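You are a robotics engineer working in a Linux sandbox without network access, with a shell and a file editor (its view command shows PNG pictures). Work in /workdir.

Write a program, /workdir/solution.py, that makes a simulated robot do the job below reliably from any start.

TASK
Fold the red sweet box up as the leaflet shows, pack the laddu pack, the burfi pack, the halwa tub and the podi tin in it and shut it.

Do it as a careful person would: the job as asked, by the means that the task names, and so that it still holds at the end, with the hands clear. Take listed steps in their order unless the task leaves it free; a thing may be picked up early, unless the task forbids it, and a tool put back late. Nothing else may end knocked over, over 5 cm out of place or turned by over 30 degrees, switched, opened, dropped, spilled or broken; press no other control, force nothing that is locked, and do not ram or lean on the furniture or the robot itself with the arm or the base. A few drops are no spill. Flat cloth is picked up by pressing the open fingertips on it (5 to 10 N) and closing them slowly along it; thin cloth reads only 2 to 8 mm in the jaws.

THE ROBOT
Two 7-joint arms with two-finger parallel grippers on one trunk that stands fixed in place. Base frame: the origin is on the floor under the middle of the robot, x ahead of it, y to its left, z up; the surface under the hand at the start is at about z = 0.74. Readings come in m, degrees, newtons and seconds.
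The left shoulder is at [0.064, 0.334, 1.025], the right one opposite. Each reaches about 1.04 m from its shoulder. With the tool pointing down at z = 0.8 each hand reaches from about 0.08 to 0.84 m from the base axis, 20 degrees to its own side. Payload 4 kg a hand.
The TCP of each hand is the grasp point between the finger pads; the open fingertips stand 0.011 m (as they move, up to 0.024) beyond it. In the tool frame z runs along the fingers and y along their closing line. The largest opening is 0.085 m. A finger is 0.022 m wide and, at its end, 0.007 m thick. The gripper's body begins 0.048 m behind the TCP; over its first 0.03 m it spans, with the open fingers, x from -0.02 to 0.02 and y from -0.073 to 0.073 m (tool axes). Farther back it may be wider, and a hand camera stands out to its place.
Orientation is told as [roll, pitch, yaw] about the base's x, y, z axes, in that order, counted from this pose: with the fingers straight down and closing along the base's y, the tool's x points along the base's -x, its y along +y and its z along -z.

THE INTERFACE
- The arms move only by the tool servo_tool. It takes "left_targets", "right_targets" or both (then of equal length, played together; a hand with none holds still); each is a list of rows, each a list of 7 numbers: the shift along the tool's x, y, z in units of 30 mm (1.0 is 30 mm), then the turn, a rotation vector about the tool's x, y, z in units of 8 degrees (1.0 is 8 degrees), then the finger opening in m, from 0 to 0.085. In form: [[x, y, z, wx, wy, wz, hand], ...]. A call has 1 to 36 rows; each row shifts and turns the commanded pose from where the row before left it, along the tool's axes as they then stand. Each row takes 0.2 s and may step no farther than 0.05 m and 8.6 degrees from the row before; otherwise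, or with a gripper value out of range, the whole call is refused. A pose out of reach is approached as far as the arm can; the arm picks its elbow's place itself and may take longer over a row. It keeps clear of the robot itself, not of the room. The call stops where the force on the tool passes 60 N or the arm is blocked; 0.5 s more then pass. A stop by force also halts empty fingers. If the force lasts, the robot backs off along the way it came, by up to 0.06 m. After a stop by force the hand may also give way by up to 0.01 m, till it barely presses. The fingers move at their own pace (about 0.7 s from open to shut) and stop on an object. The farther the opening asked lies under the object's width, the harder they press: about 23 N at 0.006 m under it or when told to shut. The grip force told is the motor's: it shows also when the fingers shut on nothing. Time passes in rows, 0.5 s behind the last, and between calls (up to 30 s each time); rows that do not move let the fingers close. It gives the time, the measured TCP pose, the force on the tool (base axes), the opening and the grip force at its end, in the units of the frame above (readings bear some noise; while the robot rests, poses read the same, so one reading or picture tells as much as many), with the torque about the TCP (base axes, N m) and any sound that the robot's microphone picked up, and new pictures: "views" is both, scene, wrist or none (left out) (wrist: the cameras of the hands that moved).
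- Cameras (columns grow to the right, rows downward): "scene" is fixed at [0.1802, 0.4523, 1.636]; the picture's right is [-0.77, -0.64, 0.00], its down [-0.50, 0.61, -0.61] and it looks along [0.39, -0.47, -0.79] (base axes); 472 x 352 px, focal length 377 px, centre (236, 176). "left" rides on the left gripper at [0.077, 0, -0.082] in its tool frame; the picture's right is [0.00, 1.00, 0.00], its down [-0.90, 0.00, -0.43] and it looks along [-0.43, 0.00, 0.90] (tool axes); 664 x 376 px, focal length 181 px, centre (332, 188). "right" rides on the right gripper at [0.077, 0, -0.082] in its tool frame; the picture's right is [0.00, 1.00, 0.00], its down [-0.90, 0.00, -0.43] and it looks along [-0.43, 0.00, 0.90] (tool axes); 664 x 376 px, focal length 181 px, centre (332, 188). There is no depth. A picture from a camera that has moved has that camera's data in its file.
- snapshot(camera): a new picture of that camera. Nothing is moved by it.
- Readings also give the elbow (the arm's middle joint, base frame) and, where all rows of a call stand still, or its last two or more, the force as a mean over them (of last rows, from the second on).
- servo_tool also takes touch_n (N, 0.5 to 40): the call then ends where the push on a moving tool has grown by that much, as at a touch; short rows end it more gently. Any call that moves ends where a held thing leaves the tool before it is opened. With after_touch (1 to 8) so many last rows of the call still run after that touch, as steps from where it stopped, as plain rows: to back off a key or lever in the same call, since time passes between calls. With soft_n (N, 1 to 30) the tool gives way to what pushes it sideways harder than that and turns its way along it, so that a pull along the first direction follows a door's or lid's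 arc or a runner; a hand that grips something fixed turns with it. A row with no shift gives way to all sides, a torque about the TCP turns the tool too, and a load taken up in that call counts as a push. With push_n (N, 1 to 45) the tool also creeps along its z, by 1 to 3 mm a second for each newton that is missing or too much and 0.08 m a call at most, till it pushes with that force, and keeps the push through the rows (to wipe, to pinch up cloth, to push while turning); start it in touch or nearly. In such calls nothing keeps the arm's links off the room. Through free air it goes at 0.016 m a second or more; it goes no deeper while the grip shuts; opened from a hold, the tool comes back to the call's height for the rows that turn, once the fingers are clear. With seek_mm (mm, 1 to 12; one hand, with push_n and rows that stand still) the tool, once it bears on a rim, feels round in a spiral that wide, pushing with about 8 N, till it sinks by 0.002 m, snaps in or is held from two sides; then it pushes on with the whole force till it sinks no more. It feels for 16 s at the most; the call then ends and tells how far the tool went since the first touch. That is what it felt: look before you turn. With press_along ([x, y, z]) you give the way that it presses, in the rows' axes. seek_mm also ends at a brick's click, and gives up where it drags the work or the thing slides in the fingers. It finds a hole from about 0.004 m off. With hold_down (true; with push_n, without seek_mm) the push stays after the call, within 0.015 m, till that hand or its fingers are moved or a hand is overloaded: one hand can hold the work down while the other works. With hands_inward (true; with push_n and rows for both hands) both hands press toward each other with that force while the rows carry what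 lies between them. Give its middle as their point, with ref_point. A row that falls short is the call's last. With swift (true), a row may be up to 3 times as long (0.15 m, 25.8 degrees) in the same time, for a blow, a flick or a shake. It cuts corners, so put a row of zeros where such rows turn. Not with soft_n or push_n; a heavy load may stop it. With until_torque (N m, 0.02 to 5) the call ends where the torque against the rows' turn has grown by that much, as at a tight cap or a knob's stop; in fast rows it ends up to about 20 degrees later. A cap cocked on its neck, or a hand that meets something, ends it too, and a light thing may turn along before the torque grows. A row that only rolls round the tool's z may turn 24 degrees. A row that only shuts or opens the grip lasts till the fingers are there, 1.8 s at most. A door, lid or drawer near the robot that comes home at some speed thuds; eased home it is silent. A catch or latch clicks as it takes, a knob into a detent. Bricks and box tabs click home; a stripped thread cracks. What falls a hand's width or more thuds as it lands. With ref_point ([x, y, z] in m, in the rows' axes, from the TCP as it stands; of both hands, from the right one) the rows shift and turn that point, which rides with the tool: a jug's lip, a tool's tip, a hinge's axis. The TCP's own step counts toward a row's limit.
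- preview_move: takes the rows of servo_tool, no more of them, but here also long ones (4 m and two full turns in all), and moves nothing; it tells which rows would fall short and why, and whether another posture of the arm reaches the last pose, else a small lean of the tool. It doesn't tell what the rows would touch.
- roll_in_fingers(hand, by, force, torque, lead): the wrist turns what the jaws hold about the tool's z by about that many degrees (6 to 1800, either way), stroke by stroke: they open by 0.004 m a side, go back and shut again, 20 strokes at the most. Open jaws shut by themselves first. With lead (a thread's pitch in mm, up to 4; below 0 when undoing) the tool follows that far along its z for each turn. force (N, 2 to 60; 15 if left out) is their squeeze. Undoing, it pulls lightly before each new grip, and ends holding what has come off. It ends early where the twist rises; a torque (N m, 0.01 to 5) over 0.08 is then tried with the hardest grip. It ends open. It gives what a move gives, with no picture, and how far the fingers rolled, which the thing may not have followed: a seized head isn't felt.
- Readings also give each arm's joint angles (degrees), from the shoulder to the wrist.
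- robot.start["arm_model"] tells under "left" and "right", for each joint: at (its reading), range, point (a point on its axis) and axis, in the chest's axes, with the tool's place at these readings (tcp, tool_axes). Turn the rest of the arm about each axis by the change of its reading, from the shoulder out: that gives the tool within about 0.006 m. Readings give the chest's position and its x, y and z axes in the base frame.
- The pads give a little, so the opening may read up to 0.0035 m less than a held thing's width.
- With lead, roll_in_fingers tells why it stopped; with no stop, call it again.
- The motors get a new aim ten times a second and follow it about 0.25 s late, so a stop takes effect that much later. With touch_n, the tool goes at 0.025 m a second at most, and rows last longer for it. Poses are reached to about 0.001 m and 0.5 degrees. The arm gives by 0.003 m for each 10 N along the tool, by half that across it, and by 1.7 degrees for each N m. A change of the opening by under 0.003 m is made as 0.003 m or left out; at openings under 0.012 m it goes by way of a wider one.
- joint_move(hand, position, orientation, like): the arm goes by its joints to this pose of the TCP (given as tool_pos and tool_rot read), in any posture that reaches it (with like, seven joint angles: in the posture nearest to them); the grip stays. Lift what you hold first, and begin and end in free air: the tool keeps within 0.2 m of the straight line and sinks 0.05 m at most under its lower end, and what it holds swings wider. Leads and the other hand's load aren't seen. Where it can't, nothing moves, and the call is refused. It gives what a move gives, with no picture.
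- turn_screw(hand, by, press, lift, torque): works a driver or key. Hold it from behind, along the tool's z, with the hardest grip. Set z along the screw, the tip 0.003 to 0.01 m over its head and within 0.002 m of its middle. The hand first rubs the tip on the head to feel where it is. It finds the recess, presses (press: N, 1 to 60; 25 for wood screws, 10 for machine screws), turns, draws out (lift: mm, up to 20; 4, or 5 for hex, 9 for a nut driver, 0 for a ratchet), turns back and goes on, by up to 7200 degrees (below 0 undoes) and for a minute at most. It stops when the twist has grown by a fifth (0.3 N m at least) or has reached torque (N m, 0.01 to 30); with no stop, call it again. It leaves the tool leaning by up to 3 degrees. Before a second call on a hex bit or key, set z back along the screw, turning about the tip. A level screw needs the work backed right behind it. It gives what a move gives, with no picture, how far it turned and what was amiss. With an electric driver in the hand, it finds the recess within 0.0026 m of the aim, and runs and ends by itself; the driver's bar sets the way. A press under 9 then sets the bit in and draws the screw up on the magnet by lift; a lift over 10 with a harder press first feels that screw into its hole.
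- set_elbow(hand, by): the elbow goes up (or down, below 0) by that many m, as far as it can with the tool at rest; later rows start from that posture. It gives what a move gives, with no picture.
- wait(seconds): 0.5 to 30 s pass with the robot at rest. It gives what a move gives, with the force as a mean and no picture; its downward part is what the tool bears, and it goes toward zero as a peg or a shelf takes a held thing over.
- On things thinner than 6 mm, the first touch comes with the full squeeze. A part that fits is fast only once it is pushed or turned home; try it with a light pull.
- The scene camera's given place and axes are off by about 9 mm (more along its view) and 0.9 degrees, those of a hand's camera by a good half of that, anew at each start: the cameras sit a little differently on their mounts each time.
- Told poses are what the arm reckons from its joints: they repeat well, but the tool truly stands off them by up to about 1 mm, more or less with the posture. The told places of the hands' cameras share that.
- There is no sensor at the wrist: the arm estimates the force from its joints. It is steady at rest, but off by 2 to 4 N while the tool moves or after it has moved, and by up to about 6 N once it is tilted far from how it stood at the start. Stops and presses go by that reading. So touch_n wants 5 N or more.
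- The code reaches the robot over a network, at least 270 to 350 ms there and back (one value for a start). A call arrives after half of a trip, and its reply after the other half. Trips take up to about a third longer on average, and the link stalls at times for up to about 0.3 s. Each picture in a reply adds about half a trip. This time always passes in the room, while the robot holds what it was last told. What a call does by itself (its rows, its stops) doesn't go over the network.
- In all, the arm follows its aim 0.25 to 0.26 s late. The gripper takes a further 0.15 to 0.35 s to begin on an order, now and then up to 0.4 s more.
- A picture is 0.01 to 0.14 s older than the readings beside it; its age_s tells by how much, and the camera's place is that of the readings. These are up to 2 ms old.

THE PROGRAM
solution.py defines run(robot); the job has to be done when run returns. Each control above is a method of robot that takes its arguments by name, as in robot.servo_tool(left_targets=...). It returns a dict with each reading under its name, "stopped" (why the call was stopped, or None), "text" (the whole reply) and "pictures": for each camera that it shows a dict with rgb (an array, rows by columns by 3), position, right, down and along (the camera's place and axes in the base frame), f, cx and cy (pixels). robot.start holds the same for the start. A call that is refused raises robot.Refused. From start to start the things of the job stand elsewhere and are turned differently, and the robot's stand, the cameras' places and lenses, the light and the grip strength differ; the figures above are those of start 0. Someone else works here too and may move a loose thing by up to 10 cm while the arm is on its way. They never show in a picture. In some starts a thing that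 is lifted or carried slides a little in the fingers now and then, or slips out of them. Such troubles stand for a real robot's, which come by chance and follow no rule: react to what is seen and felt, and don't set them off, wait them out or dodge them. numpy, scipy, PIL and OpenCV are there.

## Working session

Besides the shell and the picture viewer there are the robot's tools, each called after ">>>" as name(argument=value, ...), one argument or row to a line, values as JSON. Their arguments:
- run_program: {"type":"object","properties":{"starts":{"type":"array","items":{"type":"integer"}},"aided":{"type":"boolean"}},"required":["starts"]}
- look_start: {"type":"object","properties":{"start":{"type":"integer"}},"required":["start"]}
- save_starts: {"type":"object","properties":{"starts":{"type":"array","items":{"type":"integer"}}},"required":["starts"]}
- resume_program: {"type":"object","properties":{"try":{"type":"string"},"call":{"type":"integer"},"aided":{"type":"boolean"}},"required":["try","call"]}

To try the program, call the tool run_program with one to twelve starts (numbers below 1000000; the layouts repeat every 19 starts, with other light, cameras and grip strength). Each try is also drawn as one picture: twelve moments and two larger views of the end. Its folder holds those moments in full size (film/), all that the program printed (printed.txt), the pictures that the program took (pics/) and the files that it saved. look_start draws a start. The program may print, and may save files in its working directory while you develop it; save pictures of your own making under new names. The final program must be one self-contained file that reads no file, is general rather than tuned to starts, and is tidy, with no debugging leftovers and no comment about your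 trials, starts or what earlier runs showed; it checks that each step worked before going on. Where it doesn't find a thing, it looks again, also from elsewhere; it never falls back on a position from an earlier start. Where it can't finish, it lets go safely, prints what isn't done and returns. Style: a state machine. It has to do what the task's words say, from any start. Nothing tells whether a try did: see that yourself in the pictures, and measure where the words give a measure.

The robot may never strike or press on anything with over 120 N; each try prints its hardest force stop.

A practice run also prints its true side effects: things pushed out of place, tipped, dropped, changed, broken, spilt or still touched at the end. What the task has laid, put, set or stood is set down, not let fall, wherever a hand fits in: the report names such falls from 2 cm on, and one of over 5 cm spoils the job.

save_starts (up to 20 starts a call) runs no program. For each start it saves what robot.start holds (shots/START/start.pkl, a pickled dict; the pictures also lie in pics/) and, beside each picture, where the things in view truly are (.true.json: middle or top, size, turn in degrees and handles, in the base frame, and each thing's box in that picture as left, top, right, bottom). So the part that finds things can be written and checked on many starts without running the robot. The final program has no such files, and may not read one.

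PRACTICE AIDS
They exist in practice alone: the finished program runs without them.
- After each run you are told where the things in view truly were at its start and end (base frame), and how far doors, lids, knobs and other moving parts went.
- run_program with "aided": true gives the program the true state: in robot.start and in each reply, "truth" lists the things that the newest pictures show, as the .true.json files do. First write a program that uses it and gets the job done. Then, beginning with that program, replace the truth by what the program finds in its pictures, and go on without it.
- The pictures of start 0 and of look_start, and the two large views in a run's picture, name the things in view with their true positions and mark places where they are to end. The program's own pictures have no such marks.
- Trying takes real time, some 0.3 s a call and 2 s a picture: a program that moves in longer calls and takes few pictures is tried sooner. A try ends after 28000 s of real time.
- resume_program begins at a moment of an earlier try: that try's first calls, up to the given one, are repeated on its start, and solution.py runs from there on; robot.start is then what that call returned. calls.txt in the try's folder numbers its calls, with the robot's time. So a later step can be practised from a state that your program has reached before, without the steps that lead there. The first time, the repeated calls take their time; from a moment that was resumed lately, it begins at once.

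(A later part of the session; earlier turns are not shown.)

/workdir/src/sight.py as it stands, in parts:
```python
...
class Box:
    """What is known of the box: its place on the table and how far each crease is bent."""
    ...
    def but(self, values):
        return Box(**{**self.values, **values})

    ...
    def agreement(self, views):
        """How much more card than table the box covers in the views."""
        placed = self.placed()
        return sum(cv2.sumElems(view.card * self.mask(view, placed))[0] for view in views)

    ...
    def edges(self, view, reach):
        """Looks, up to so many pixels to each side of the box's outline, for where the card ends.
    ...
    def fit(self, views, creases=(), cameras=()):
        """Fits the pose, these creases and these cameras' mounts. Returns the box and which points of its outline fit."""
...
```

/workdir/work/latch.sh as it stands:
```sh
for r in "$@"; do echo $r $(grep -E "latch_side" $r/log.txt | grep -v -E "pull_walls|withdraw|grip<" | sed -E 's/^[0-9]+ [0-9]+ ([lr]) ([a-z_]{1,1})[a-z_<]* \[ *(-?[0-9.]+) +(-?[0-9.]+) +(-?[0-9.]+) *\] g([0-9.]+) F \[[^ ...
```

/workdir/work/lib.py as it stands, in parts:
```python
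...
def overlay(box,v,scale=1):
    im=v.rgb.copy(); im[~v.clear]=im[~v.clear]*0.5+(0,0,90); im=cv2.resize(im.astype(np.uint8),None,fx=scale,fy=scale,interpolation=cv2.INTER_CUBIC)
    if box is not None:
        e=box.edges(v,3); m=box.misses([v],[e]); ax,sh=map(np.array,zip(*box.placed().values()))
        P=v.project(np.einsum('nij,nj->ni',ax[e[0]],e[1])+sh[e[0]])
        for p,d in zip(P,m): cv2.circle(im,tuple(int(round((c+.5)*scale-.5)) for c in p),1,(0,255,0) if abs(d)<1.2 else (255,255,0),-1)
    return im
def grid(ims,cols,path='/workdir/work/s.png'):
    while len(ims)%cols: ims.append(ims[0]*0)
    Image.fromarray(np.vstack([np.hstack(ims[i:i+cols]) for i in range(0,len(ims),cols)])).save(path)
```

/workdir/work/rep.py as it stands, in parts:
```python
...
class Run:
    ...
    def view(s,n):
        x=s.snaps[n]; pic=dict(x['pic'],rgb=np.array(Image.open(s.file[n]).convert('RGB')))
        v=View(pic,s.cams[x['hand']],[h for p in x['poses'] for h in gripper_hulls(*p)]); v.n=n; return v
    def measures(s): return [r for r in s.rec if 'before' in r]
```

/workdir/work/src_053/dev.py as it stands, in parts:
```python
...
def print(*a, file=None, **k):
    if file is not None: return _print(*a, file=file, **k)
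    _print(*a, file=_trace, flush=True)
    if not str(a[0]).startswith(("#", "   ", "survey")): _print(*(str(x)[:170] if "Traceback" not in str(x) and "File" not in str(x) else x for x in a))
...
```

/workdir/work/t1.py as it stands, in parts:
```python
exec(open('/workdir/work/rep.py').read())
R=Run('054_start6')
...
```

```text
truly, at the start (base frame, m): red sweet box middle [0.373, 0.191, 0.741], turned -79.0 degrees; laddu pack middle [0.475, -0.175, 0.758], turned -133.0 degrees; red sweet box inside top [0.377, 0.192, 0.743], turned -79.0 degrees; burfi pack middle [0.352, -0.174, 0.758], turned -133.0 degrees; halwa tub middle [0.415, -0.238, 0.758], turned -133.0 degrees; podi tin middle [0.411, -0.111, 0.758], turned -133.0 degrees; red sweet box back wall middle [0.458, 0.208, 0.741], turned to -0.0 degrees (shut 90.0, open 0.0); red sweet box lid middle [0.541, 0.224, 0.741], turned to -0.0 degrees (shut 90.0, open 0.0); red sweet box left lid wing middle [0.522, 0.329, 0.741], turned to 0.0 degrees (shut 90.0, open 0.0); red sweet box left back ear middle [0.433, 0.326, 0.741], turned to 0.0 degrees (shut 90.0, open 0.0); red sweet box tuck flap middle [0.621, 0.24, 0.741], turned to -0.0 degrees (shut 90.0, open 0.0); red sweet box right lid wing middle [0.563, 0.119, 0.741], turned to 0.0 degrees (shut 90.0, open 0.0); red sweet box right back ear middle [0.48, 0.089, 0.741], turned to 0.0 degrees (shut 90.0, open 0.0); red sweet box left outer wall middle [0.348, 0.315, 0.741], turned to -0.0 degrees (shut 90.0, open 0.0); sweet box leaflet middle [0.751, 0.221, 0.873], turned -80.0 degrees; draining board middle [0.413, -0.175, 0.744], turned -133.0 degrees
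truly, at the end (base frame, m): red sweet box inside top [0.446, 0.091, 0.743], turned -91.0 degrees; red sweet box lid middle [0.442, 0.091, 0.794], turned to 91.5 degrees (shut 90.0, open 0.0); red sweet box right wall top middle [0.44, -0.005, 0.797], turned to 89.7 degrees (shut 90.0, open 0.0); red sweet box left wall top middle [0.443, 0.186, 0.796], turned to 92.3 degrees (shut 90.0, open 0.0); red sweet box right lid wing middle [0.441, 0.003, 0.774], turned to 89.4 degrees (shut 90.0, open 0.0); red sweet box right inner wall middle [0.44, -0.001, 0.77], turned to 89.5 degrees (shut 90.0, open 0.0); red sweet box back wall middle [0.5, 0.09, 0.769], turned to 90.8 degrees (shut 90.0, open 0.0); red sweet box right outer wall middle [0.44, -0.008, 0.769], turned to 89.5 degrees (shut 90.0, open 0.0); red sweet box left lid wing middle [0.443, 0.178, 0.774], turned to 89.2 degrees (shut 90.0, open 0.0); red sweet box left outer wall middle [0.443, 0.189, 0.769], turned to 89.5 degrees (shut 90.0, open 0.0); red sweet box left inner wall middle [0.443, 0.182, 0.769], turned to 87.0 degrees (shut 90.0, open 0.0); red sweet box front wall middle [0.382, 0.091, 0.769], turned to 89.4 degrees (shut 90.0, open 0.0); red sweet box tuck flap middle [0.385, 0.091, 0.768], turned to 88.0 degrees (shut 90.0, open 0.0); draining board middle [0.413, -0.175, 0.744], turned -133.0 degrees; sweet box leaflet middle [0.751, 0.221, 0.873], turned -80.0 degrees
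truly, parts that move: red sweet box back wall turns from 90 (shut) to 0 (open) degrees: -0 at the start, -0 to 140.4 on the way, 90.8 at the end; red sweet box lid turns from 90 (shut) to 0 (open) degrees: -0 at the start, -46.7 to 91.5 on the way, 91.5 at the end; red sweet box left lid wing turns from 90 (shut) to 0 (open) degrees: 0 at the start, -1.7 to 151.4 on the way, 89.2 at the end; red sweet box left back ear turns from 90 (shut) to 0 (open) degrees: 0 at the start, -12 to 147.4 on the way, 89.5 at the end; red sweet box tuck flap turns from 90 (shut) to 0 (open) degrees: -0 at the start, -19.3 to 117.5 on the way, 88 at the end; red sweet box right lid wing turns from 90 (shut) to 0 (open) degrees: 0 at the start, 0 to 152 on the way, 89.4 at the end; red sweet box right back ear turns from 90 (shut) to 0 (open) degrees: 0 at the start, -0.8 to 148.9 on the way, 89.5 at the end; red sweet box left outer wall turns from 90 (shut) to 0 (open) degrees: -0 at the start, -0 to 90.5 on the way, 89.5 at the end
The box is folded, packed and shut.
wall 1468 s, calls 555

start 34: the program ran to its end; ended at 1449 s after 584 calls; force stops 0; side effects: none; picture: runs/055_start34/film.png
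truly, at the start (base frame, m): red sweet box middle [0.354, 0.097, 0.741], turned -103.0 degrees; laddu pack middle [0.3, -0.333, 0.758], turned 46.0 degrees; red sweet box inside top [0.358, 0.096, 0.743], turned -103.0 degrees; burfi pack middle [0.423, -0.335, 0.758], turned 46.0 degrees; halwa tub middle [0.36, -0.27, 0.758], turned 46.0 degrees; podi tin middle [0.363, -0.397, 0.758], turned 46.0 degrees; red sweet box right back ear middle [0.41, -0.04, 0.741], turned to 0.0 degrees (shut 90.0, open 0.0); red sweet box right outer wall middle [0.326, -0.026, 0.741], turned to -0.0 degrees (shut 90.0, open 0.0); red sweet box right wall top middle [0.319, -0.056, 0.741], turned to 0.0 degrees (shut 90.0, open 0.0); red sweet box back wall middle [0.439, 0.077, 0.741], turned to -0.0 degrees (shut 90.0, open 0.0); red sweet box right inner wall middle [0.312, -0.086, 0.741], turned to 0.0 degrees (shut 90.0, open 0.0); red sweet box right front ear middle [0.244, -0.002, 0.741], turned to -0.0 degrees (shut 90.0, open 0.0); red sweet box right lid wing middle [0.498, -0.047, 0.741], turned to 0.0 degrees (shut 90.0, open 0.0); red sweet box front wall middle [0.27, 0.116, 0.741], turned to 0.0 degrees (shut 90.0, open 0.0); red sweet box lid middle [0.521, 0.058, 0.741], turned to -0.0 degrees (shut 90.0, open 0.0); draining board middle [0.362, -0.334, 0.744], turned 46.0 degrees
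truly, at the end (base frame, m): red sweet box inside top [0.442, 0.091, 0.743], turned -90.0 degrees; red sweet box lid middle [0.439, 0.091, 0.794], turned to 91.5 degrees (shut 90.0, open 0.0); red sweet box right wall top middle [0.437, -0.004, 0.797], turned to 90.0 degrees (shut 90.0, open 0.0); red sweet box left wall top middle [0.439, 0.187, 0.796], turned to 92.5 degrees (shut 90.0, open 0.0); red sweet box right lid wing middle [0.438, 0.004, 0.774], turned to 89.4 degrees (shut 90.0, open 0.0); red sweet box right inner wall middle [0.438, 0.0, 0.769], turned to 89.2 degrees (shut 90.0, open 0.0); red sweet box back wall middle [0.497, 0.091, 0.769], turned to 90.8 degrees (shut 90.0, open 0.0); red sweet box right outer wall middle [0.437, -0.007, 0.769], turned to 89.5 degrees (shut 90.0, open 0.0); red sweet box left lid wing middle [0.439, 0.178, 0.774], turned to 90.0 degrees (shut 90.0, open 0.0); red sweet box left outer wall middle [0.439, 0.19, 0.769], turned to 89.5 degrees (shut 90.0, open 0.0); red sweet box left inner wall middle [0.439, 0.183, 0.769], turned to 86.8 degrees (shut 90.0, open 0.0); red sweet box front wall middle [0.379, 0.092, 0.769], turned to 89.5 degrees (shut 90.0, open 0.0); red sweet box tuck flap middle [0.382, 0.092, 0.768], turned to 88.0 degrees (shut 90.0, open 0.0); sweet box leaflet middle [0.746, 0.078, 0.873], turned -97.0 degrees
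truly, parts that move: red sweet box right back ear turns from 90 (shut) to 0 (open) degrees: 0 at the start, -0.9 to 148.9 on the way, 89.5 at the end; red sweet box right outer wall turns from 90 (shut) to 0 (open) degrees: -0 at the start, -0 to 91.5 on the way, 89.5 at the end; red sweet box right wall top turns from 90 (shut) to 0 (open) degrees: 0 at the start, 0 to 94.6 on the way, 90 at the end; red sweet box back wall turns from 90 (shut) to 0 (open) degrees: -0 at the start, -0 to 140 on the way, 90.8 at the end; red sweet box right inner wall turns from 90 (shut) to 0 (open) degrees: 0 at the start, 0 to 122.9 on the way, 89.2 at the end; red sweet box right front ear turns from 90 (shut) to 0 (open) degrees: -0 at the start, -8.1 to 145.1 on the way, 89.5 at the end; red sweet box right lid wing turns from 90 (shut) to 0 (open) degrees: 0 at the start, 0 to 151.3 on the way, 89.4 at the end; red sweet box front wall turns from 90 (shut) to 0 (open) degrees: 0 at the start, 0 to 138.5 on the way, 89.5 at the end
Setback in 'move the box': the right hand cannot reach.
The box is folded, packed and shut.
wall 1709 s, calls 584

start 37: the program ran to its end; ended at 1424 s after 552 calls; force stops 0; side effects: none; picture: runs/055_start37/film.png
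truly, at the start (base frame, m): red sweet box middle [0.334, 0.222, 0.741], turned -81.0 degrees; laddu pack middle [0.377, -0.075, 0.758], turned -46.0 degrees; red sweet box inside top [0.338, 0.222, 0.743], turned -81.0 degrees; burfi pack middle [0.37, -0.198, 0.758], turned -46.0 degrees; halwa tub middle [0.437, -0.138, 0.758], turned -46.0 degrees; podi tin middle [0.31, -0.135, 0.758], turned -46.0 degrees; red sweet box lid middle [0.504, 0.247, 0.741], turned to -0.0 degrees (shut 90.0, open 0.0); red sweet box back wall middle [0.42, 0.235, 0.741], turned to -0.0 degrees (shut 90.0, open 0.0); red sweet box left lid wing middle [0.489, 0.353, 0.741], turned to 0.0 degrees (shut 90.0, open 0.0); red sweet box tuck flap middle [0.584, 0.259, 0.741], turned to -0.0 degrees (shut 90.0, open 0.0); red sweet box left back ear middle [0.4, 0.354, 0.741], turned to 0.0 degrees (shut 90.0, open 0.0); red sweet box right lid wing middle [0.521, 0.142, 0.741], turned to 0.0 degrees (shut 90.0, open 0.0); draining board middle [0.373, -0.137, 0.744], turned -46.0 degrees; red sweet box right back ear middle [0.437, 0.115, 0.741], turned to 0.0 degrees (shut 90.0, open 0.0); red sweet box left outer wall middle [0.315, 0.346, 0.741], turned to -0.0 degrees (shut 90.0, open 0.0); sweet box leaflet middle [0.753, 0.2, 0.873], turned -90.0 degrees
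truly, at the end (base frame, m): red sweet box inside top [0.444, 0.113, 0.743], turned -90.0 degrees; red sweet box lid middle [0.441, 0.113, 0.794], turned to 91.5 degrees (shut 90.0, open 0.0); red sweet box right wall top middle [0.44, 0.018, 0.797], turned to 89.1 degrees (shut 90.0, open 0.0); red sweet box left wall top middle [0.44, 0.208, 0.796], turned to 92.3 degrees (shut 90.0, open 0.0); red sweet box right lid wing middle [0.44, 0.026, 0.774], turned to 88.9 degrees (shut 90.0, open 0.0); red sweet box right inner wall middle [0.44, 0.022, 0.77], turned to 90.2 degrees (shut 90.0, open 0.0); red sweet box back wall middle [0.499, 0.113, 0.769], turned to 90.8 degrees (shut 90.0, open 0.0); red sweet box right outer wall middle [0.44, 0.014, 0.769], turned to 89.5 degrees (shut 90.0, open 0.0); red sweet box left lid wing middle [0.44, 0.2, 0.774], turned to 89.1 degrees (shut 90.0, open 0.0); red sweet box left outer wall middle [0.44, 0.212, 0.769], turned to 89.5 degrees (shut 90.0, open 0.0); red sweet box left inner wall middle [0.44, 0.204, 0.769], turned to 86.9 degrees (shut 90.0, open 0.0); red sweet box front wall middle [0.381, 0.113, 0.769], turned to 89.4 degrees (shut 90.0, open 0.0); red sweet box tuck flap middle [0.384, 0.113, 0.768], turned to 88.0 degrees (shut 90.0, open 0.0); draining board middle [0.373, -0.137, 0.744], turned -46.0 degrees; sweet box leaflet middle [0.753, 0.2, 0.873], turned -90.0 degrees
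truly, parts that move: red sweet box lid turns from 90 (shut) to 0 (open) degrees: -0 at the start, -47.7 to 91.5 on the way, 91.5 at the end; red sweet box back wall turns from 90 (shut) to 0 (open) degrees: -0 at the start, -0.1 to 140.4 on the way, 90.8 at the end; red sweet box left lid wing turns from 90 (shut) to 0 (open) degrees: 0 at the start, -0.9 to 151.6 on the way, 89.1 at the end; red sweet box tuck flap turns from 90 (shut) to 0 (open) degrees: -0 at the start, -17.5 to 121 on the way, 88 at the end; red sweet box left back ear turns from 90 (shut) to 0 (open) degrees: 0 at the start, -12 to 149.1 on the way, 89.5 at the end; red sweet box right lid wing turns from 90 (shut) to 0 (open) degrees: 0 at the start, 0 to 150.9 on the way, 88.9 at the end; red sweet box right back ear turns from 90 (shut) to 0 (open) degrees: 0 at the start, -12 to 149 on the way, 89.5 at the end; red sweet box left outer wall turns from 90 (shut) to 0 (open) degrees: -0 at the start, -0 to 90.6 on the way, 89.5 at the end
The box is folded, packed and shut.
wall 1556 s, calls 552

start 20: the program ran to its end; ended at 1800 s after 759 calls; force stops 0; side effects: none; picture: runs/055_start20/film.png
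truly, at the start (base frame, m): red sweet box middle [0.418, 0.241, 0.741], turned -160.0 degrees; laddu pack middle [0.491, -0.247, 0.758], turned 113.0 degrees; red sweet box inside top [0.419, 0.237, 0.743], turned -160.0 degrees; burfi pack middle [0.542, -0.135, 0.758], turned 113.0 degrees; halwa tub middle [0.458, -0.167, 0.758], turned 113.0 degrees; podi tin middle [0.575, -0.215, 0.758], turned 113.0 degrees; red sweet box left back ear middle [0.561, 0.203, 0.741], turned to 0.0 degrees (shut 90.0, open 0.0); red sweet box left outer wall middle [0.536, 0.285, 0.741], turned to -0.0 degrees (shut 90.0, open 0.0); red sweet box left wall top middle [0.565, 0.295, 0.741], turned to 0.0 degrees (shut 90.0, open 0.0); red sweet box left inner wall middle [0.594, 0.306, 0.741], turned to 0.0 degrees (shut 90.0, open 0.0); red sweet box back wall middle [0.448, 0.16, 0.741], turned to -0.0 degrees (shut 90.0, open 0.0); draining board middle [0.517, -0.191, 0.744], turned 113.0 degrees; red sweet box left front ear middle [0.502, 0.363, 0.741], turned to -0.0 degrees (shut 90.0, open 0.0); red sweet box left lid wing middle [0.578, 0.116, 0.741], turned to 0.0 degrees (shut 90.0, open 0.0); red sweet box lid middle [0.477, 0.08, 0.741], turned to -0.0 degrees (shut 90.0, open 0.0); red sweet box front wall middle [0.388, 0.322, 0.741], turned to 0.0 degrees (shut 90.0, open 0.0)
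truly, at the end (base frame, m): red sweet box inside top [0.439, 0.09, 0.743], turned -90.0 degrees; red sweet box lid middle [0.435, 0.09, 0.794], turned to 91.5 degrees (shut 90.0, open 0.0); red sweet box right wall top middle [0.435, -0.005, 0.796], turned to 90.8 degrees (shut 90.0, open 0.0); red sweet box left wall top middle [0.434, 0.185, 0.796], turned to 93.3 degrees (shut 90.0, open 0.0); red sweet box right lid wing middle [0.435, 0.003, 0.774], turned to 88.9 degrees (shut 90.0, open 0.0); red sweet box right inner wall middle [0.435, -0.001, 0.769], turned to 88.5 degrees (shut 90.0, open 0.0); red sweet box back wall middle [0.493, 0.09, 0.769], turned to 90.8 degrees (shut 90.0, open 0.0); red sweet box right outer wall middle [0.435, -0.008, 0.769], turned to 89.5 degrees (shut 90.0, open 0.0); red sweet box left lid wing middle [0.434, 0.177, 0.774], turned to 89.1 degrees (shut 90.0, open 0.0); red sweet box left outer wall middle [0.434, 0.189, 0.769], turned to 89.5 degrees (shut 90.0, open 0.0); red sweet box left inner wall middle [0.434, 0.181, 0.769], turned to 85.9 degrees (shut 90.0, open 0.0); red sweet box front wall middle [0.375, 0.09, 0.769], turned to 89.3 degrees (shut 90.0, open 0.0); red sweet box tuck flap middle [0.378, 0.09, 0.768], turned to 88.0 degrees (shut 90.0, open 0.0); draining board middle [0.517, -0.191, 0.744], turned 113.0 degrees; sweet box leaflet middle [0.801, 0.223, 0.873], turned -86.0 degrees
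truly, parts that move: red sweet box left back ear turns from 90 (shut) to 0 (open) degrees: 0 at the start, -13.2 to 148.2 on the way, 89.5 at the end; red sweet box left outer wall turns from 90 (shut) to 0 (open) degrees: -0 at the start, -0 to 90.6 on the way, 89.5 at the end; red sweet box left wall top turns from 90 (shut) to 0 (open) degrees: 0 at the start, -0.1 to 94.9 on the way, 93.3 at the end; red sweet box left inner wall turns from 90 (shut) to 0 (open) degrees: 0 at the start, -0.2 to 123.1 on the way, 85.9 at the end; red sweet box back wall turns from 90 (shut) to 0 (open) degrees: -0 at the start, -0 to 141 on the way, 90.8 at the end; red sweet box left front ear turns from 90 (shut) to 0 (open) degrees: -0 at the start, -7.6 to 148.9 on the way, 89.5 at the end; red sweet box left lid wing turns from 90 (shut) to 0 (open) degrees: 0 at the start, -0.9 to 151.5 on the way, 89.1 at the end; red sweet box lid turns from 90 (shut) to 0 (open) degrees: -0 at the start, -48.8 to 91.5 on the way, 91.5 at the end
Setback in 'move the box': the box has been moved.
Setback in 'move the box': the box has been moved.
Setback in 'move the box': the box has been moved.
Setback in 'move the box': the box has been moved.
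Setback in 'move the box': the box has been moved.
Setback in 'move the box': the box has been moved.
Setback in 'move the box': the box has been moved.
Setback in 'move the box': the box has been moved.
Setback in 'move the box': the box has been moved.
Setback in 'move the box': the box has been moved.
Setback in 'move the box': the box has been moved.
Setback in 'move the box': the box has been moved.
Setback in 'move the box': the box has been moved.
The box is folded, packed and shut.
wall 1915 s, calls 759
```

```bash
cd /workdir; cp -r src work/src_055; cat runs/055_start20/trace.txt | cut -c1-220 | head -80; bash work/latch.sh runs/055_*
```

```text
survey box 418 242 -69.8 true [418. 241. -70.] edge 240.0 tray -80.29940939848674 leaf [850, 720, 710, 705, 695] {'first': (348, 245), 'back': (348, 245), 'open': (460, 174), 'far': (510, 90), 'near': (440, 90)}
   sweets [[2.0, -1.0], [0.0, 0.0], [0.0, 1.0], [2.0, -1.0]] [array([ 4. ,  3.5, -2.3,  0.2,  0.3, -0.3]), array([ 0.4, -2.2,  8.4, -0.5,  0.1, -0.2])]
#30 115s move the box: x=370 y=231 yaw=-34 
#46 180s move the box: x=359 y=195 yaw=-2 
#58 199s move the box: x=349 y=244 
#85 248s raise the lid: y=241 
#110 298s raise the lid: y=238 lid=23 
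      VISION tuck 0/8
#140 362s start the front crease: x=300 front=28 lid=35 tuck=8 
      measure failed [145, 146]
Setback in 'move the box': the box has been moved.
      VISION tuck 0/8
#153 382s move the box:  
      measure failed [158, 159]
Setback in 'move the box': the box has been moved.
      VISION tuck 0/8
#165 402s move the box: y=241 
      measure failed [172, 173]
Setback in 'move the box': the box has been moved.
      VISION tuck 0/8
#178 422s move the box:  
      measure failed [184, 185]
Setback in 'move the box': the box has been moved.
      VISION tuck 0/8
#191 445s move the box:  
      measure failed [197, 198]
Setback in 'move the box': the box has been moved.
      VISION tuck 0/8
#203 465s move the box:  
      measure failed [209, 210]
Setback in 'move the box': the box has been moved.
      VISION tuck 0/8
#217 489s move the box:  
      measure failed [222, 223]
Setback in 'move the box': the box has been moved.
      VISION tuck 0/8
#229 508s move the box:  
      measure failed [234, 235]
Setback in 'move the box': the box has been moved.
      VISION tuck 0/8
#241 528s move the box:  
      measure failed [246, 247]
Setback in 'move the box': the box has been moved.
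      VISION tuck 0/8
#252 546s move the box:  
      measure failed [256, 257]
Setback in 'move the box': the box has been moved.
      VISION tuck 0/8
#261 561s move the box: y=244 
      measure failed [266, 267]
Setback in 'move the box': the box has been moved.
      VISION tuck 0/8
#271 578s move the box:  
      measure failed [275, 276]
Setback in 'move the box': the box has been moved.
      VISION tuck 0/8
#280 595s move the box:  
#292 614s move the box: x=345 y=248 lid=33 tuck=0 
#314 665s lift the back wall: y=245 back=33 lid=40 
#332 716s stand the back wall up: y=242 back=79 lid=-13 tuck=-4 
      VISION tuck -9/-4
#345 739s move the box: x=457 y=185 back=74 
      VISION lid -7/-11 tuck -10/-4
#363 803s stand the front wall up: y=191 front=81 
#391 889s fold the right ears in: front=75 RFE=86 RBE=87 
#419 979s fold the left ears in: LFE=87 LBE=86 
      VISION back 86/91 lid -28/-14 tuck -11/-4
#484 1158s roll the right wall over: y=194 front=83 back=91 RFE=90 RO=90 RT=95 RI=85 
      measure failed [489, 490]
Setback in 'move the box': the box has been moved.
      VISION front 83/91
#498 1182s move the box: front=91 
#518 1219s move the box: x=504 y=92 yaw=1 
#557 1327s roll the left wall over : LFE=90 LBE=90 LO=90 LT=94 LI=88 
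#577 1362s move the box: x=434 RT=91 RI=88 
#599 1435s fold the right wing in: RW=88 
#621 1493s fold the left wing in: LW=89 
      VISION tuck 109/66
#643 1546s fold the tuck flap: tuck=66 
      VISION tuck 112/66
runs/055_start12 rl:47.9/38.5; rl:41.4/36.0; rl:23.9/9.2; rp:19.6/9.2; rl:14./13.2!c, c; rl:14.7/26.0; ll:45.9/36.5; ll:39.4/33.5; ll:19.6/9.2; lp:18./9.2; ll:12.8/12.5!c, c; ll:14.1/26.5;
runs/055_start13 rl:48.4/38.0S; rl:39.5/34.8; rl:22.9/9.3; rp:19.3/9.3; rl:12.8/13.6!c, c; rl:14.4/26.4; ll:47.4/28.7; ll:40.7/34.8; ll:21.3/9.3; lp:20.2/9.3; ll:13.4/12.5!c, c; ll:14.5/26.4;
runs/055_start14 rl:49.2/37.3S; rl:39.8/34.3; rl:22.5/9.6; rp:20.2/9.2; rl:13.7/13.2!c, c; rl:14.5/26.1; ll:47.2/36.0; ll:40.4/35.6; ll:21.6/9.6; lp:18.8/9.6; ll:13.6/12.9!c, c; ll:14.5/26.7;
runs/055_start16 rl:49.6/37.6; rl:39.8/35.2; rl:22.9/9.2; rp:19.1/9.2; rl:13.6/12.8!c, c; rl:14.3/26.0; ll:46.5/37.2; ll:40.9/35.2; ll:22.6/9.2; lp:19.6/9.2; ll:13.4/12.4!c, c; ll:14.6/26.4;
runs/055_start20 rl:48.2/37.1; rl:41.5/33.9; rl:24./15.1; rp:20.4/9.3; rl:15.8/12.5; rl:15.4/9.6; rp:15.5/9.6; rl:15.2/12.8; rl:14.8/9.6; rp:15.4/9.6; rl:14.9/12.8; rl:15.3/9.6; rp:15.5/9.3; rl:14.9/12.5; rl:15.1/9.6; rp:15./9.3; rl:14.8/12.8; rl:14.8/10.4; rp:15.3/9.6; rl:14.8/12.8; rl:13.3/9.6!c, c; rp:13.6/9.6; rl:12.8/12.8; rl:14.1/26.7; ll:46.4/35.7; ll:40.1/35.1; ll:22.1/9.6; lp:18.4/9.6; ll:13./13.6!c, c; ll:14.4/26.4;
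runs/055_start22 rl:47.5/38.5; rl:41.7/35.2; rl:24.6/9.2; rp:19.6/9.2; rl:13.2/12.8!c, c; rl:14.1/26.0; ll:46.9/37.6; ll:40.2/35.2; ll:21.2/28.4S; ll:19.5/9.2S; ll:21.3/9.2; lp:19.1/9.2; ll:13./12.3!c, c; ll:14.4/25.5;
runs/055_start27 rl:50./37.6; rl:40.8/35.5; rl:23.9/9.2; rp:18./9.6; rl:12.5/13.7!c, c; rl:13.5/26.8; ll:48.2/37.2; ll:41.3/31.6; ll:23.3/9.2; lp:17.2/9.6!c, c; ll:13.4/13.2; ll:14.3/26.4;
runs/055_start29 rl:47.1/38.2; rl:42./35.5; rl:24./10.5; rp:18.4/9.7; rl:13.1/14.0!c, c; rl:14.4/26.9; ll:47.8/36.3; ll:41./33.1; ll:23.2/9.4; lp:18./9.7; ll:12.3/13.7!c, c; ll:13.4/26.5;
runs/055_start34 rl:48.1/37.2; rl:40.3/34.1; rl:24./9.2; rp:19.7/9.2; rl:12.4/12.3!c, c; rl:13.8/26.4; ll:46.5/35.6; ll:39.9/35.6; ll:20.6/9.2; lp:19.8/9.2; ll:13.1/13.2!c, c; ll:14.7/26.4;
runs/055_start37 rl:47.8/37.2; rl:40.3/34.3; rl:23.1/13.3; rp:18.9/9.2; rl:15.4/12.8; rl:15.7/10.4; rp:15.9/9.5; rl:15./12.4; rl:13.4/9.5!c, c; rp:13.8/9.5; rl:12.8/12.8; rl:14.1/26.0; ll:47./37.2; ll:40.7/35.2; ll:21.7/10.4; lp:16.5/10.0!c, c; ll:13./13.3; ll:13.9/27.2;
runs/055_start5 rl:47.9/37.6; rl:40.7/34.3; rl:22.2/9.2; rp:20.7/9.2; rl:13.6/13.7!c, c; rl:14.6/25.6; ll:46.6/36.7; ll:39.9/34.3; ll:23./9.2; lp:22./9.6; ll:13.5/13.2!c, c; ll:15.2/26.0;
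runs/055_start6 rl:49.7/37.7; rl:42.2/33.7; rl:23.7/9.2; rp:19.4/9.2; rl:15.7/13.6; rl:15.5/10.9; rl:15.2/9.2; rp:14.6/9.5; rl:12.5/12.9!c, c; rl:13.3/26.9; ll:47.1/36.7; ll:40.8/34.7; ll:22.7/9.2; lp:17.1/9.5!c, c; ll:13.1/12.9; ll:14.7/25.8;
```

```bash
cd /workdir; cat runs/055_start14/trace.txt | cut -c1-220; grep -n -A14 "== fold the tuck" runs/055_start14/log.txt | cut -c1-200 | head -70
```

```text
survey box 364 194 -27.1 true [362. 194. -27.] edge 190.0 tray -6.234963083579359 leaf [850, 705, 675, 650, 625] {'first': (325, 248), 'back': (325, 248), 'open': (460, 248), 'far': (526, 123), 'near': (440, 123)}
   sweets [[0.0, 0.0], [2.0, 2.0], [-0.0, 2.0], [-0.0, 1.0]] [array([-2.2,  2.1,  3.4, -0. , -0. , -0.4]), array([ -3.9,   2.4, -11.9,   0.3,   0.3,   0.3])]
#27 84s move the box: x=311 y=279 yaw=-28 
#40 106s move the box: x=290 y=288 
#58 143s move the box: y=262 yaw=-3 
#71 165s move the box: x=322 y=252 
#95 211s raise the lid: lid=24 
      VISION front 32/28 tuck 0/7
#119 271s start the front crease: x=280 y=259 front=28 lid=36 tuck=7 
      VISION tuck 0/7
#132 293s move the box: x=323 y=250 lid=33 
#155 346s lift the back wall: y=247 back=33 lid=40 tuck=-3 
      VISION tuck -1/-5
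#174 399s stand the back wall up: back=78 lid=-12 
#188 449s move the box: x=437 back=71 
#201 496s move the box: x=459 
#219 562s stand the front wall up: y=251 front=82 
#248 654s fold the right ears in: front=76 RFE=85 RBE=89 
#276 748s fold the left ears in: LFE=86 LBE=87 
#322 878s roll the right wall over: x=464 yaw=-6 front=88 back=91 LBE=84 RFE=90 RO=90 RT=93 RI=86 
#343 920s move the box: x=525 y=123 yaw=0 
#381 1030s roll the left wall over : LFE=90 LBE=90 LO=90 LT=93 LI=87 
#401 1066s move the box: x=438 RT=89 RI=90 
#424 1140s fold the right wing in: RW=90 
#447 1198s fold the left wing in: LW=90 
      VISION tuck 11/67
#470 1255s fold the tuck flap: tuck=67 
Setback in 'fold the tuck flap': the tuck flap is not between the fingers.
      VISION tuck 13/67
#489 1292s fold the tuck flap:  
Setback in 'fold the tuck flap': the tuck flap is not between the fingers.
      VISION tuck 115/67
#508 1327s fold the tuck flap:  
      VISION tuck 116/67
#527 1367s pack the laddu pack:  packed 1
      VISION tuck 118/67
#548 1418s pack the burfi pack:  packed 2
      VISION tuck 117/67
#570 1465s pack the halwa tub:  packed 3
      VISION tuck 115/67
#590 1510s pack the podi tin:  packed 4
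      VISION tuck 97/88
#614 1567s shut the lid: lid=92 tuck=88 
The box is folded, packed and shut.
wall 1685 s, calls 614
468:== fold the tuck flap
469-448 1205 r hold_wall<fold_tuck [  39.7 -110.4  240. ] g0.0 F [ 1 -2  0]  
470-449 1207 l hover<alight<hold<hold_wall<fold_tuck [-25.  101.7 240.2] g0.0 F [-1 -1  1]  
471-450 1209 l hover<alight<hold<hold_wall<fold_tuck [-25.5 102.5  74.8] g0.0 F [ 0 -2  1]  
472-451 1211 l feel<alight<hold<hold_wall<fold_tuck [-25.2 102.2  55.6] g0.0 F [-2 -1  2]  touch
473-452 1213 l press<hold<hold_wall<fold_tuck [-24.8 101.   55.3] g0.0 F [-4  1 28]  
474-453 1213 snap left views<check_unmoved<hold<hold_wall<fold_tuck
475-454 1213 snap right views<check_unmoved<hold<hold_wall<fold_tuck
476-455 1217 r fold_tuck [ 94.8 -34.3 187.5] g49.5 F [ 0 -1  0]  
477-456 1219 r grip<fold_tuck [ 94.4 -34.6 188. ] g2.6 F [-1 -1  0]  
478-457 1225 r fold_tuck [119.7 -34.1 145.8] g2.6 F [ 4 -1  4]  
479-458 1232 r fold_tuck [119.8 -34.4 145.7] g2.6 F [ 5 -2  4]  
480-459 1238 r fold_tuck [ 50.2 -39.4 239.8] g39.9 F [ 1 -1  0]  
481-460 1240 l withdraw<let_go [-24.5 101.1 228.3] g0.0 F [ 2 -3  2]  
482-461 1241 l _correct<withdraw<let_go [-24.  102.2 240.6] g0.0 F [0 0 0]  
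--
492:== fold the tuck flap
493-471 1262 r hold_wall<fold_tuck [  40.5 -110.1  240.3] g0.0 F [-1  0  0]  
494-472 1264 l hover<alight<hold<hold_wall<fold_tuck [-25.4 101.8 240.1] g0.0 F [1 1 2]  
495-473 1265 l hover<alight<hold<hold_wall<fold_tuck [-24.6 101.8  74.2] g0.0 F [ 0 -1  1]  
496-474 1267 l feel<alight<hold<hold_wall<fold_tuck [-24.5 101.6  56. ] g0.0 F [ 0 -1  2]  touch
497-475 1269 l press<hold<hold_wall<fold_tuck [-24.5 100.7  55.4] g0.0 F [-6  1 27]  
498-476 1269 snap left views<check_unmoved<hold<hold_wall<fold_tuck
499-477 1269 snap right views<check_unmoved<hold<hold_wall<fold_tuck
500-478 1273 r fold_tuck [ 88.3 -35.2 189.1] g50.2 F [1 0 0]  
501-479 1275 r grip<fold_tuck [ 87.2 -35.2 188.9] g0.0 F [-1 -1 -2]  
502-480 1278 r withdraw<let_go [ 88.3 -34.4 239.9] g0.0 F [ 2 -2  0]  
503-481 1280 l withdraw<let_go [-23.1 100.9 229.9] g0.0 F [-1 -2  1]  
504-482 1281 l _correct<withdraw<let_go [-23.9 101.8 239.2] g0.0 F [-1 -1  1]  
505-483 1283 l stand_back<views_over_box<inspect [ -2.1 165.5 239.7] g0.0 F [ 0 -2  0]  
506-484 1286 r views_over_box<inspect [ 111.6 -103.4  239.9] g0.0 F [ 1 -1  1]  
--
512:== fold the tuck flap
513-490 1298 r hold_wall<fold_tuck [  40.3 -109.8  240. ] g0.0 F [ 0 -2  2]  
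514-491 1300 l hover<alight<hold<hold_wall<fold_tuck [-24.9 101.4 239.6] g0.0 F [1 1 0]  
515-492 1302 l hover<alight<hold<hold_wall<fold_tuck [-25.  102.9  74.5] g0.0 F [0 0 3]  
516-493 1304 l feel<alight<hold<hold_wall<fold_tuck [-25.  102.6  55.8] g0.0 F [0 0 1]  touch
517-494 1306 l press<hold<hold_wall<fold_tuck [-24.7 101.4  55.3] g0.0 F [-6  0 28]  
518-495 1306 snap left views<check_unmoved<hold<hold_wall<fold_tuck
519-496 1306 snap right views<check_unmoved<hold<hold_wall<fold_tuck
520-497 1310 r fold_tuck [ 83.9 -35.2 190.2] g49.5 F [ 0 -1  1]  
521-498 1312 r grip<fold_tuck [ 84.  -35.1 189.3] g0.0 F [0 0 0]  
522-499 1314 r withdraw<let_go [ 83.9 -35.3 240.8] g0.0 F [-1 -1 -1]  
523-500 1316 l withdraw<let_go [-24.6 101.3 228.8] g0.0 F [ 1 -3  0]  
524-501 1317 l _correct<withdraw<let_go [-24.7 103.1 240.4] g0.0 F [ 0 -1  0]  
525-502 1319 l stand_back<views_over_box<inspect [ -1.2 165.  239.8] g0.0 F [ 1 -1  0]  
526-503 1322 r views_over_box<inspect [ 111.3 -104.3  240.4] g0.0 F [0 2 0]  
```

```bash
cd /workdir; cat runs/055_start34/trace.txt | cut -c1-220 | head -20; grep -n -B8 -A3 "out of reach" runs/055_start34/log.txt | cut -c1-260 | head -40; cat work/rep.py
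```

```text
survey box 355 97 -13.1 true [354.  97. -13.] edge 190.0 tray -215.29663872221084 leaf [630, 645, 655, 665, 800] {'first': (325, 245), 'back': (325, 245), 'open': (460, 120), 'far': (510, 90), 'near': (440, 90)}
   sweets [[-0.0, 0.0], [0.0, 1.0], [-2.0, -2.0], [-1.0, -1.0]] [array([-1.3,  3.4, 14.8,  0. , -0. ,  0.2]), array([-3.4, -1.6,  2. ,  0. , -0. ,  0.5])]
#26 72s move the box: x=329 y=231 yaw=-16 
Setback in 'move the box': the right hand cannot reach.
#44 104s move the box: x=209 y=238 yaw=-12 
#57 125s move the box: x=311 y=250 yaw=-15 
#73 160s move the box: x=314 y=239 yaw=-2 
#98 210s raise the lid: y=236 lid=24 
      VISION tuck 0/6
#124 270s start the front crease: x=274 y=240 front=31 lid=36 tuck=6 
      VISION tuck 0/6
#137 292s move the box: x=323 y=249 lid=33 
#160 341s lift the back wall: y=246 back=35 lid=40 tuck=-5 
#179 393s stand the back wall up: y=243 back=78 lid=-12 
#193 420s move the box: x=457 y=137 back=72 
#209 445s move the box: x=461 y=121 yaw=1 
#227 509s stand the front wall up: y=126 front=82 
#256 598s fold the right ears in: front=76 RFE=85 RBE=88 
#284 690s fold the left ears in: LFE=87 LBE=88 
      VISION front 82/90
27-26 72 snap right views<views_over_box<inspect
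28-== move the box
29-27 75 l _correct<stand_back<slide<move_box [ 52.  186.  240.1] g0.0 F [ 2  2 -2]  
30-28 77 r hover<alight<slide<move_box [  0.6   7.7 240. ] g0.0 F [-1 -1 -1]  
31-29 78 r hover<alight<slide<move_box [ 0.   8.7 75. ] g0.0 F [-1 -2  1]  
32-30 83 r feel<alight<slide<move_box [0.6 8.9 3.1] g0.0 F [-2 -1  2]  touch
33-31 83 snap left views<check_unmoved<slide<move_box
34-32 83 snap right views<check_unmoved<slide<move_box
35:33 88 r press<slide<move_box [-146.1  -30.8    2.4] g0.0 F [ 5  1 12]  right hand out of reach, approached as far as the arm can: row 14 (row 14: the arm would meet the robot's body; short by 0.006 m and 0.0 degrees)
36-34 91 r withdraw<let_go [-149.4  -30.4  230.3] g0.0 F [-1 -1  0]  
37-35 92 r _correct<withdraw<let_go [-146.   -30.6  239.2] g0.0 F [-3  0 -1]  
38-36 93 l _correct<stand_back<views_over_box<inspect [ 51.7 186.4 240.1] g0.0 F [ 2  2 -2]  
exec(open('/workdir/work/lib.py').read())
import os
class Run:
    def __init__(s,name):
        s.d=f'/workdir/runs/{name}'; D=pickle.load(open(s.d+'/data.pkl','rb')); s.rec=D['records']; s.snaps={x['n']:x for x in D['snaps']}
        files=sorted((f for f in glob.glob(s.d+'/pics/*.png') if not os.path.basename(f).startswith('000_')),key=lambda f:int(os.path.basename(f).split('_')[0]))
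        assert len(files)==len(s.snaps),(len(files),len(s.snaps))
        s.file=dict(zip(sorted(s.snaps),files)); s.cams={h:Camera() for h in HANDS}
        for h in HANDS: s.cams[h].mount=s.rec[-1]['mounts'][h]
    def view(s,n):
        x=s.snaps[n]; pic=dict(x['pic'],rgb=np.array(Image.open(s.file[n]).convert('RGB')))
        v=View(pic,s.cams[x['hand']],[h for p in x['poses'] for h in gripper_hulls(*p)]); v.n=n; return v
    def measures(s): return [r for r in s.rec if 'before' in r]
```

```bash
cd /workdir/work; cat lib.py | head -40; cat > u1.py <<'E'
exec(open('/workdir/work/rep.py').read())
R=Run('055_start20')
ims=[]
for r in R.measures():
    if not r['ok'] and r['views'][0] in (145,489):
        V=[R.view(n) for n in r['views']]; b=Box(**r['before'])
        f,fits=b.fit(V); print(r['views'],len(fits),fits.sum(),[round(f[k]-b[k],1) for k in Box.POSE],[len(b.edges(v,3)[0]) for v in V],{k:round(v) for k,v in r['true'].items()})
        ims+=[overlay(v,b) for v in V]
grid(ims,2)
E
python3 u1.py
```

```text
import sys, json, glob, pickle, time
exec(''.join(open(f'/workdir/src/{n}.py').read() for n in ('core','model','sight')))
np.set_printoptions(precision=1, suppress=True, linewidth=200)
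from PIL import Image
def truth(s):
    T={}
    for f in glob.glob(f'/workdir/shots/{s}/pics/*.true.json'):
        d=json.load(open(f))
        for t in (d if isinstance(d,list) else d.get('things',[])): T[t['name']]=t
    return T
def pose_of(r,h):
    return 1000*vec(*r[h+'_tool_pos']), Rotation.from_euler('xyz',r[h+'_tool_rot'],degrees=True).as_matrix()@TOOL_DOWN
def hulls_of(r): return [x for h in HANDS for x in gripper_hulls(*pose_of(r,h),min(85,1000*r[h+'_opening']))]
def overlay(box,v,scale=1):
    im=v.rgb.copy(); im[~v.clear]=im[~v.clear]*0.5+(0,0,90); im=cv2.resize(im.astype(np.uint8),None,fx=scale,fy=scale,interpolation=cv2.INTER_CUBIC)
    if box is not None:
        e=box.edges(v,3); m=box.misses([v],[e]); ax,sh=map(np.array,zip(*box.placed().values()))
        P=v.project(np.einsum('nij,nj->ni',ax[e[0]],e[1])+sh[e[0]])
        for p,d in zip(P,m): cv2.circle(im,tuple(int(round((c+.5)*scale-.5)) for c in p),1,(0,255,0) if abs(d)<1.2 else (255,255,0),-1)
    return im
def grid(ims,cols,path='/workdir/work/s.png'):
    while len(ims)%cols: ims.append(ims[0]*0)
    Image.fromarray(np.vstack([np.hstack(ims[i:i+cols]) for i in range(0,len(ims),cols)])).save(path)
[145, 146] 212 106 [1.0, 0.4, 0.2] [140, 73] {'x': 301, 'y': 240, 'yaw': -2, 'front': 28, 'back': 0, 'left front ear': 0, 'left back ear': 0, 'left outer': 0, 'left top': 0, 'right front ear': 0, 'right back ear': 0, 'right outer': 0, 'right top': 0}Traceback (most recent call last):
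  File "/workdir/work/u1.py", line 8, in <module>
    ims+=[overlay(v,b) for v in V]
          ~~~~~~~^^^^^
  File "<string>", line 15, in overlay
AttributeError: 'Box' object has no attribute 'rgb'
```

```bash
cd /workdir/work; sed -i 's/overlay(v,b)/overlay(b,v)/' u1.py; python3 u1.py
```

```text
[145, 146] 212 106 [1.0, 0.4, 0.2] [140, 73] {'x': 301, 'y': 240, 'yaw': -2, 'front': 28, 'back': 0, 'left front ear': 0, 'left back ear': 0, 'left outer': 0, 'left top': 0, 'right front ear': 0, 'right back ear': 0, 'right outer': 0, 'right top': 0}
[489, 490] 320 144 [0.9, -1.5, -0.0] [148, 191] {'x': 455, 'y': 194, 'yaw': 0, 'front': 91, 'back': 91, 'lid': -14, 'left wing': -1, 'right front ear': 90, 'right back ear': 90, 'right outer': 90, 'right top': 95, 'right inner': 85, 'right wing': 0}
```

View /workdir/work/s.png

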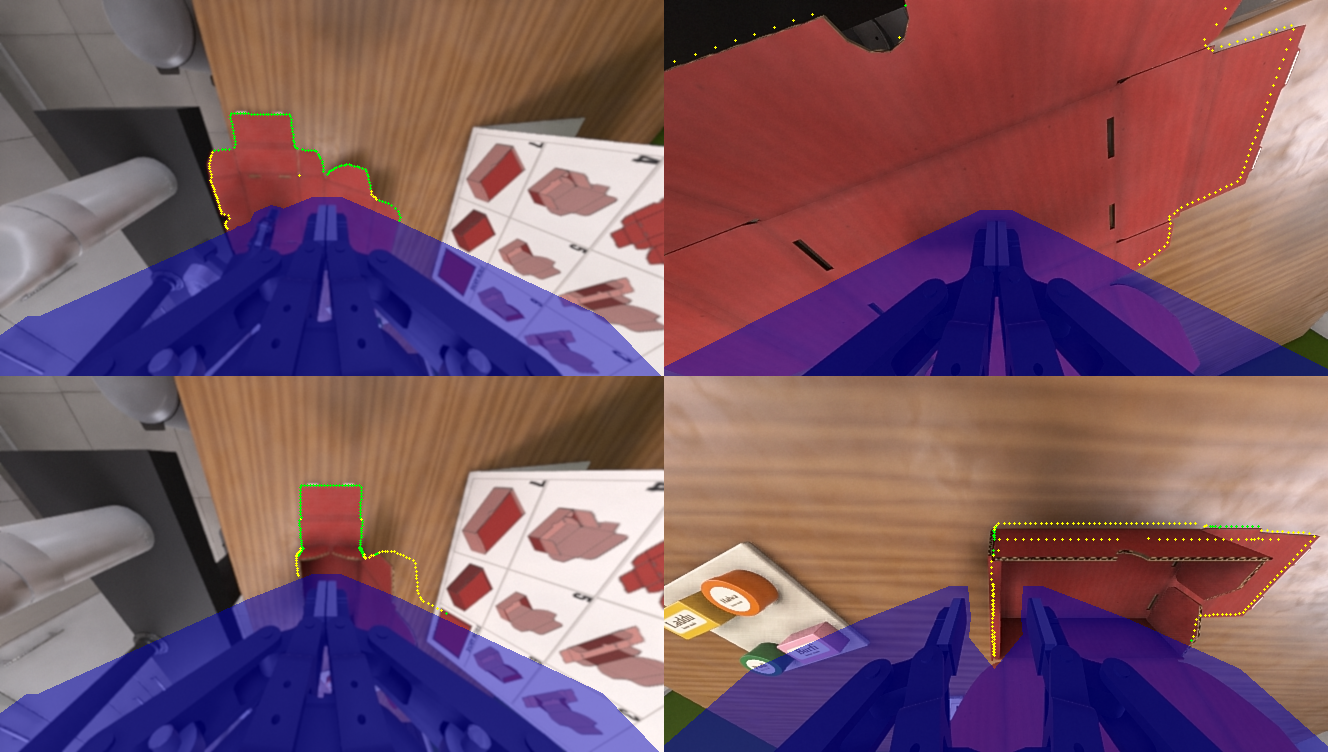

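```bash
cd /workdir; grep -h -c "left the tool" runs/05[2-5]_*/log.txt | tr '\n' ' '; echo; grep -H "Setback" runs/05[3-5]_*/printed.txt | sed 's/runs.//; s/.printed.txt//' | sort | uniq -c | cut -c1-200; grep -H "left the tool" runs/05[3-5]_*/log.txt | cut -c1-150 | grep -v latch_side | head -20; grep -H -E "thud" runs/05[3-5]_*/log.txt | cut -c1-200 | head
cd work; cat > u2.py <<'E'
exec(open('/workdir/work/rep.py').read())
R=Run('055_start14')
ims=[]
r=[r for r in R.measures() if r['task'].startswith('fold the tuck') and r['guesses']][0]
V=[R.view(n) for n in r['views']]; b=Box(**r['after']).but({'tuck':67})
print([(a,int(b.but({'tuck':a}).agreement(V))) for a in range(-6,120,12)])
ims=[overlay(b,v) for v in V]
grid(ims,2)
E
python3 u2.py
```

```text
2 0 1 2 1 2 4 1 1 2 5 2 2 1 5 3 4 2 3 2 4 3 2 3 4 3 3 1 3 2 4 1 4 1 2 1 2 2 5 
      1 053_start10:Setback in 'move the box': the box has been moved.
      6 053_start12:Setback in 'roll the left wall over and latch it': the wall did not come up.
      1 053_start14:Setback in 'roll the left wall over and latch it': the left hand was stopped: stopped in row 2 (left hand): the force on the tool passed its limit at 60 N (the readings a
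      4 053_start17:Setback in 'roll the right wall over and latch it': the card's edge was not felt.
      1 053_start18:Setback in 'roll the right wall over and latch it': the wall did not come up.
      1 053_start1:Setback in 'pack the laddu pack': the right hand was stopped: stopped in row 35 (right hand): the held thing left the tool; the commanded pose is now the measured one.
      1 053_start1:Setback in 'roll the left wall over and latch it': the wall did not come up.
      2 053_start5:Setback in 'roll the right wall over and latch it': the card's edge was not felt.
      1 053_start7:Setback in 'pack the laddu pack': the right hand was stopped: stopped in row 28 (right hand): the held thing left the tool; the commanded pose is now the measured one.
      1 054_start0:Setback in 'pack the halwa tub': the halwa tub is not between the fingers.
      1 054_start12:Setback in 'pack the podi tin': the right hand was stopped: stopped in row 14 (right hand): the held thing left the tool; the commanded pose is now the measured one.
      4 054_start12:Setback in 'shut the lid': the box has been moved.
      2 054_start12:Setback in 'shut the lid': the lid is caught on its way.
      2 054_start13:Setback in 'pack the laddu pack': the laddu pack is not between the fingers.
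     34 054_start6:Setback in 'move the box': the box has been moved.
      1 054_start9:Setback in 'move the box': the box has been moved.
      2 055_start14:Setback in 'fold the tuck flap': the tuck flap is not between the fingers.
     13 055_start20:Setback in 'move the box': the box has been moved.
      1 055_start34:Setback in 'move the box': the right hand cannot reach.
runs/053_start1/log.txt:24 94 l withdraw<let_go [-22.9 113.8  18.5] g85.3 F [0 0 1]  stopped in row 3 (left hand): the held thing left the tool; the c
runs/053_start1/log.txt:505 1345 r pack [ -57.  -179.2   47.8] g60.3 F [-1 -1  1]  stopped in row 35 (right hand): the held thing left the tool; the c
runs/053_start10/log.txt:562 1356 r shut [-48.9 -33.1  67.2] g36.4 F [ 1 -1  2]  stopped in row 13 (right hand): the held thing left the tool; the com
runs/053_start17/log.txt:39 139 l withdraw<let_go [-24.  114.5  11.7] g85.1 F [ 0 -1 -1]  stopped in row 3 (left hand): the held thing left the tool; 
runs/053_start17/log.txt:55 199 l withdraw<let_go [-18.5 117.2  10.6] g85.1 F [-1  1 -1]  stopped in row 2 (left hand): the held thing left the tool; 
runs/053_start17/log.txt:694 1772 r shut [-37.9 -33.4  73.3] g36.4 F [5 0 2]  stopped in row 13 (right hand): the held thing left the tool; the comman
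runs/053_start3/log.txt:37 114 l withdraw<let_go [ -18.9 -117.2   14.1] g85.2 F [0 0 1]  stopped in row 3 (left hand): the held thing left the tool; t
runs/053_start5/log.txt:37 143 l withdraw<let_go [-13.4 120.   10.1] g85.2 F [ 0  0 -2]  stopped in row 3 (left hand): the held thing left the tool; t
runs/053_start7/log.txt:37 138 l withdraw<let_go [ -23.6 -114.8   10.3] g85.2 F [ 1  1 -1]  stopped in row 2 (left hand): the held thing left the tool
runs/053_start7/log.txt:53 196 l withdraw<let_go [  -7.4 -123.5   11.8] g85.2 F [-1 -1 -1]  stopped in row 3 (left hand): the held thing left the tool
runs/053_start7/log.txt:469 1259 r pack [-27.9 -75.1  81.5] g61.6 F [1 0 2]  stopped in row 28 (right hand): the held thing left the tool; the command
runs/053_start7/log.txt:577 1500 r shut [  6.1 -33.5 130.8] g36.4 F [0 1 2]  stopped in row 2 (right hand): the held thing left the tool; the commande
runs/054_start0/log.txt:578 1451 r shut [-51.1 -32.9  65.9] g36.5 F [ 2 -1  4]  stopped in row 13 (right hand): the held thing left the tool; the comm
runs/054_start11/log.txt:519 1359 r shut [-51.  -33.6  65.7] g35.3 F [ 2 -2  0]  stopped in row 13 (right hand): the held thing left the tool; the com
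runs/054_start12/log.txt:504 1300 r pack [ -53.6 -175.9   44.8] g43.5 F [-2 -1  1]  stopped in row 14 (right hand): the held thing left the tool; the 
runs/054_start12/log.txt:545 1395 r shut [-12.1 -37.4 111.6] g37.5 F [1 1 2]  stopped in row 7 (right hand): the held thing left the tool; the command
runs/054_start13/log.txt:40 120 l withdraw<let_go [ -14.5 -119.5   10.7] g85.3 F [ 1 -1 -1]  stopped in row 3 (left hand): the held thing left the too
runs/054_start13/log.txt:600 1596 r shut [ 12.3 -33.8 135.9] g36.8 F [ 4  2 -1]  stopped in row 20 (right hand): the held thing left the tool; the com
runs/054_start16/log.txt:37 147 l withdraw<let_go [-17.5 118.1  10.6] g85.2 F [ 0  0 -2]  stopped in row 3 (left hand): the held thing left the tool; 
runs/054_start16/log.txt:579 1575 r shut [-43.8 -33.   69.7] g35.6 F [2 0 6]  stopped in row 13 (right hand): the held thing left the tool; the comman
[(-6, 30915), (6, 33215), (18, 33852), (30, 33992), (42, 34062), (54, 33855), (66, 33879), (78, 33972), (90, 34009), (102, 34046), (114, 34055)]
```

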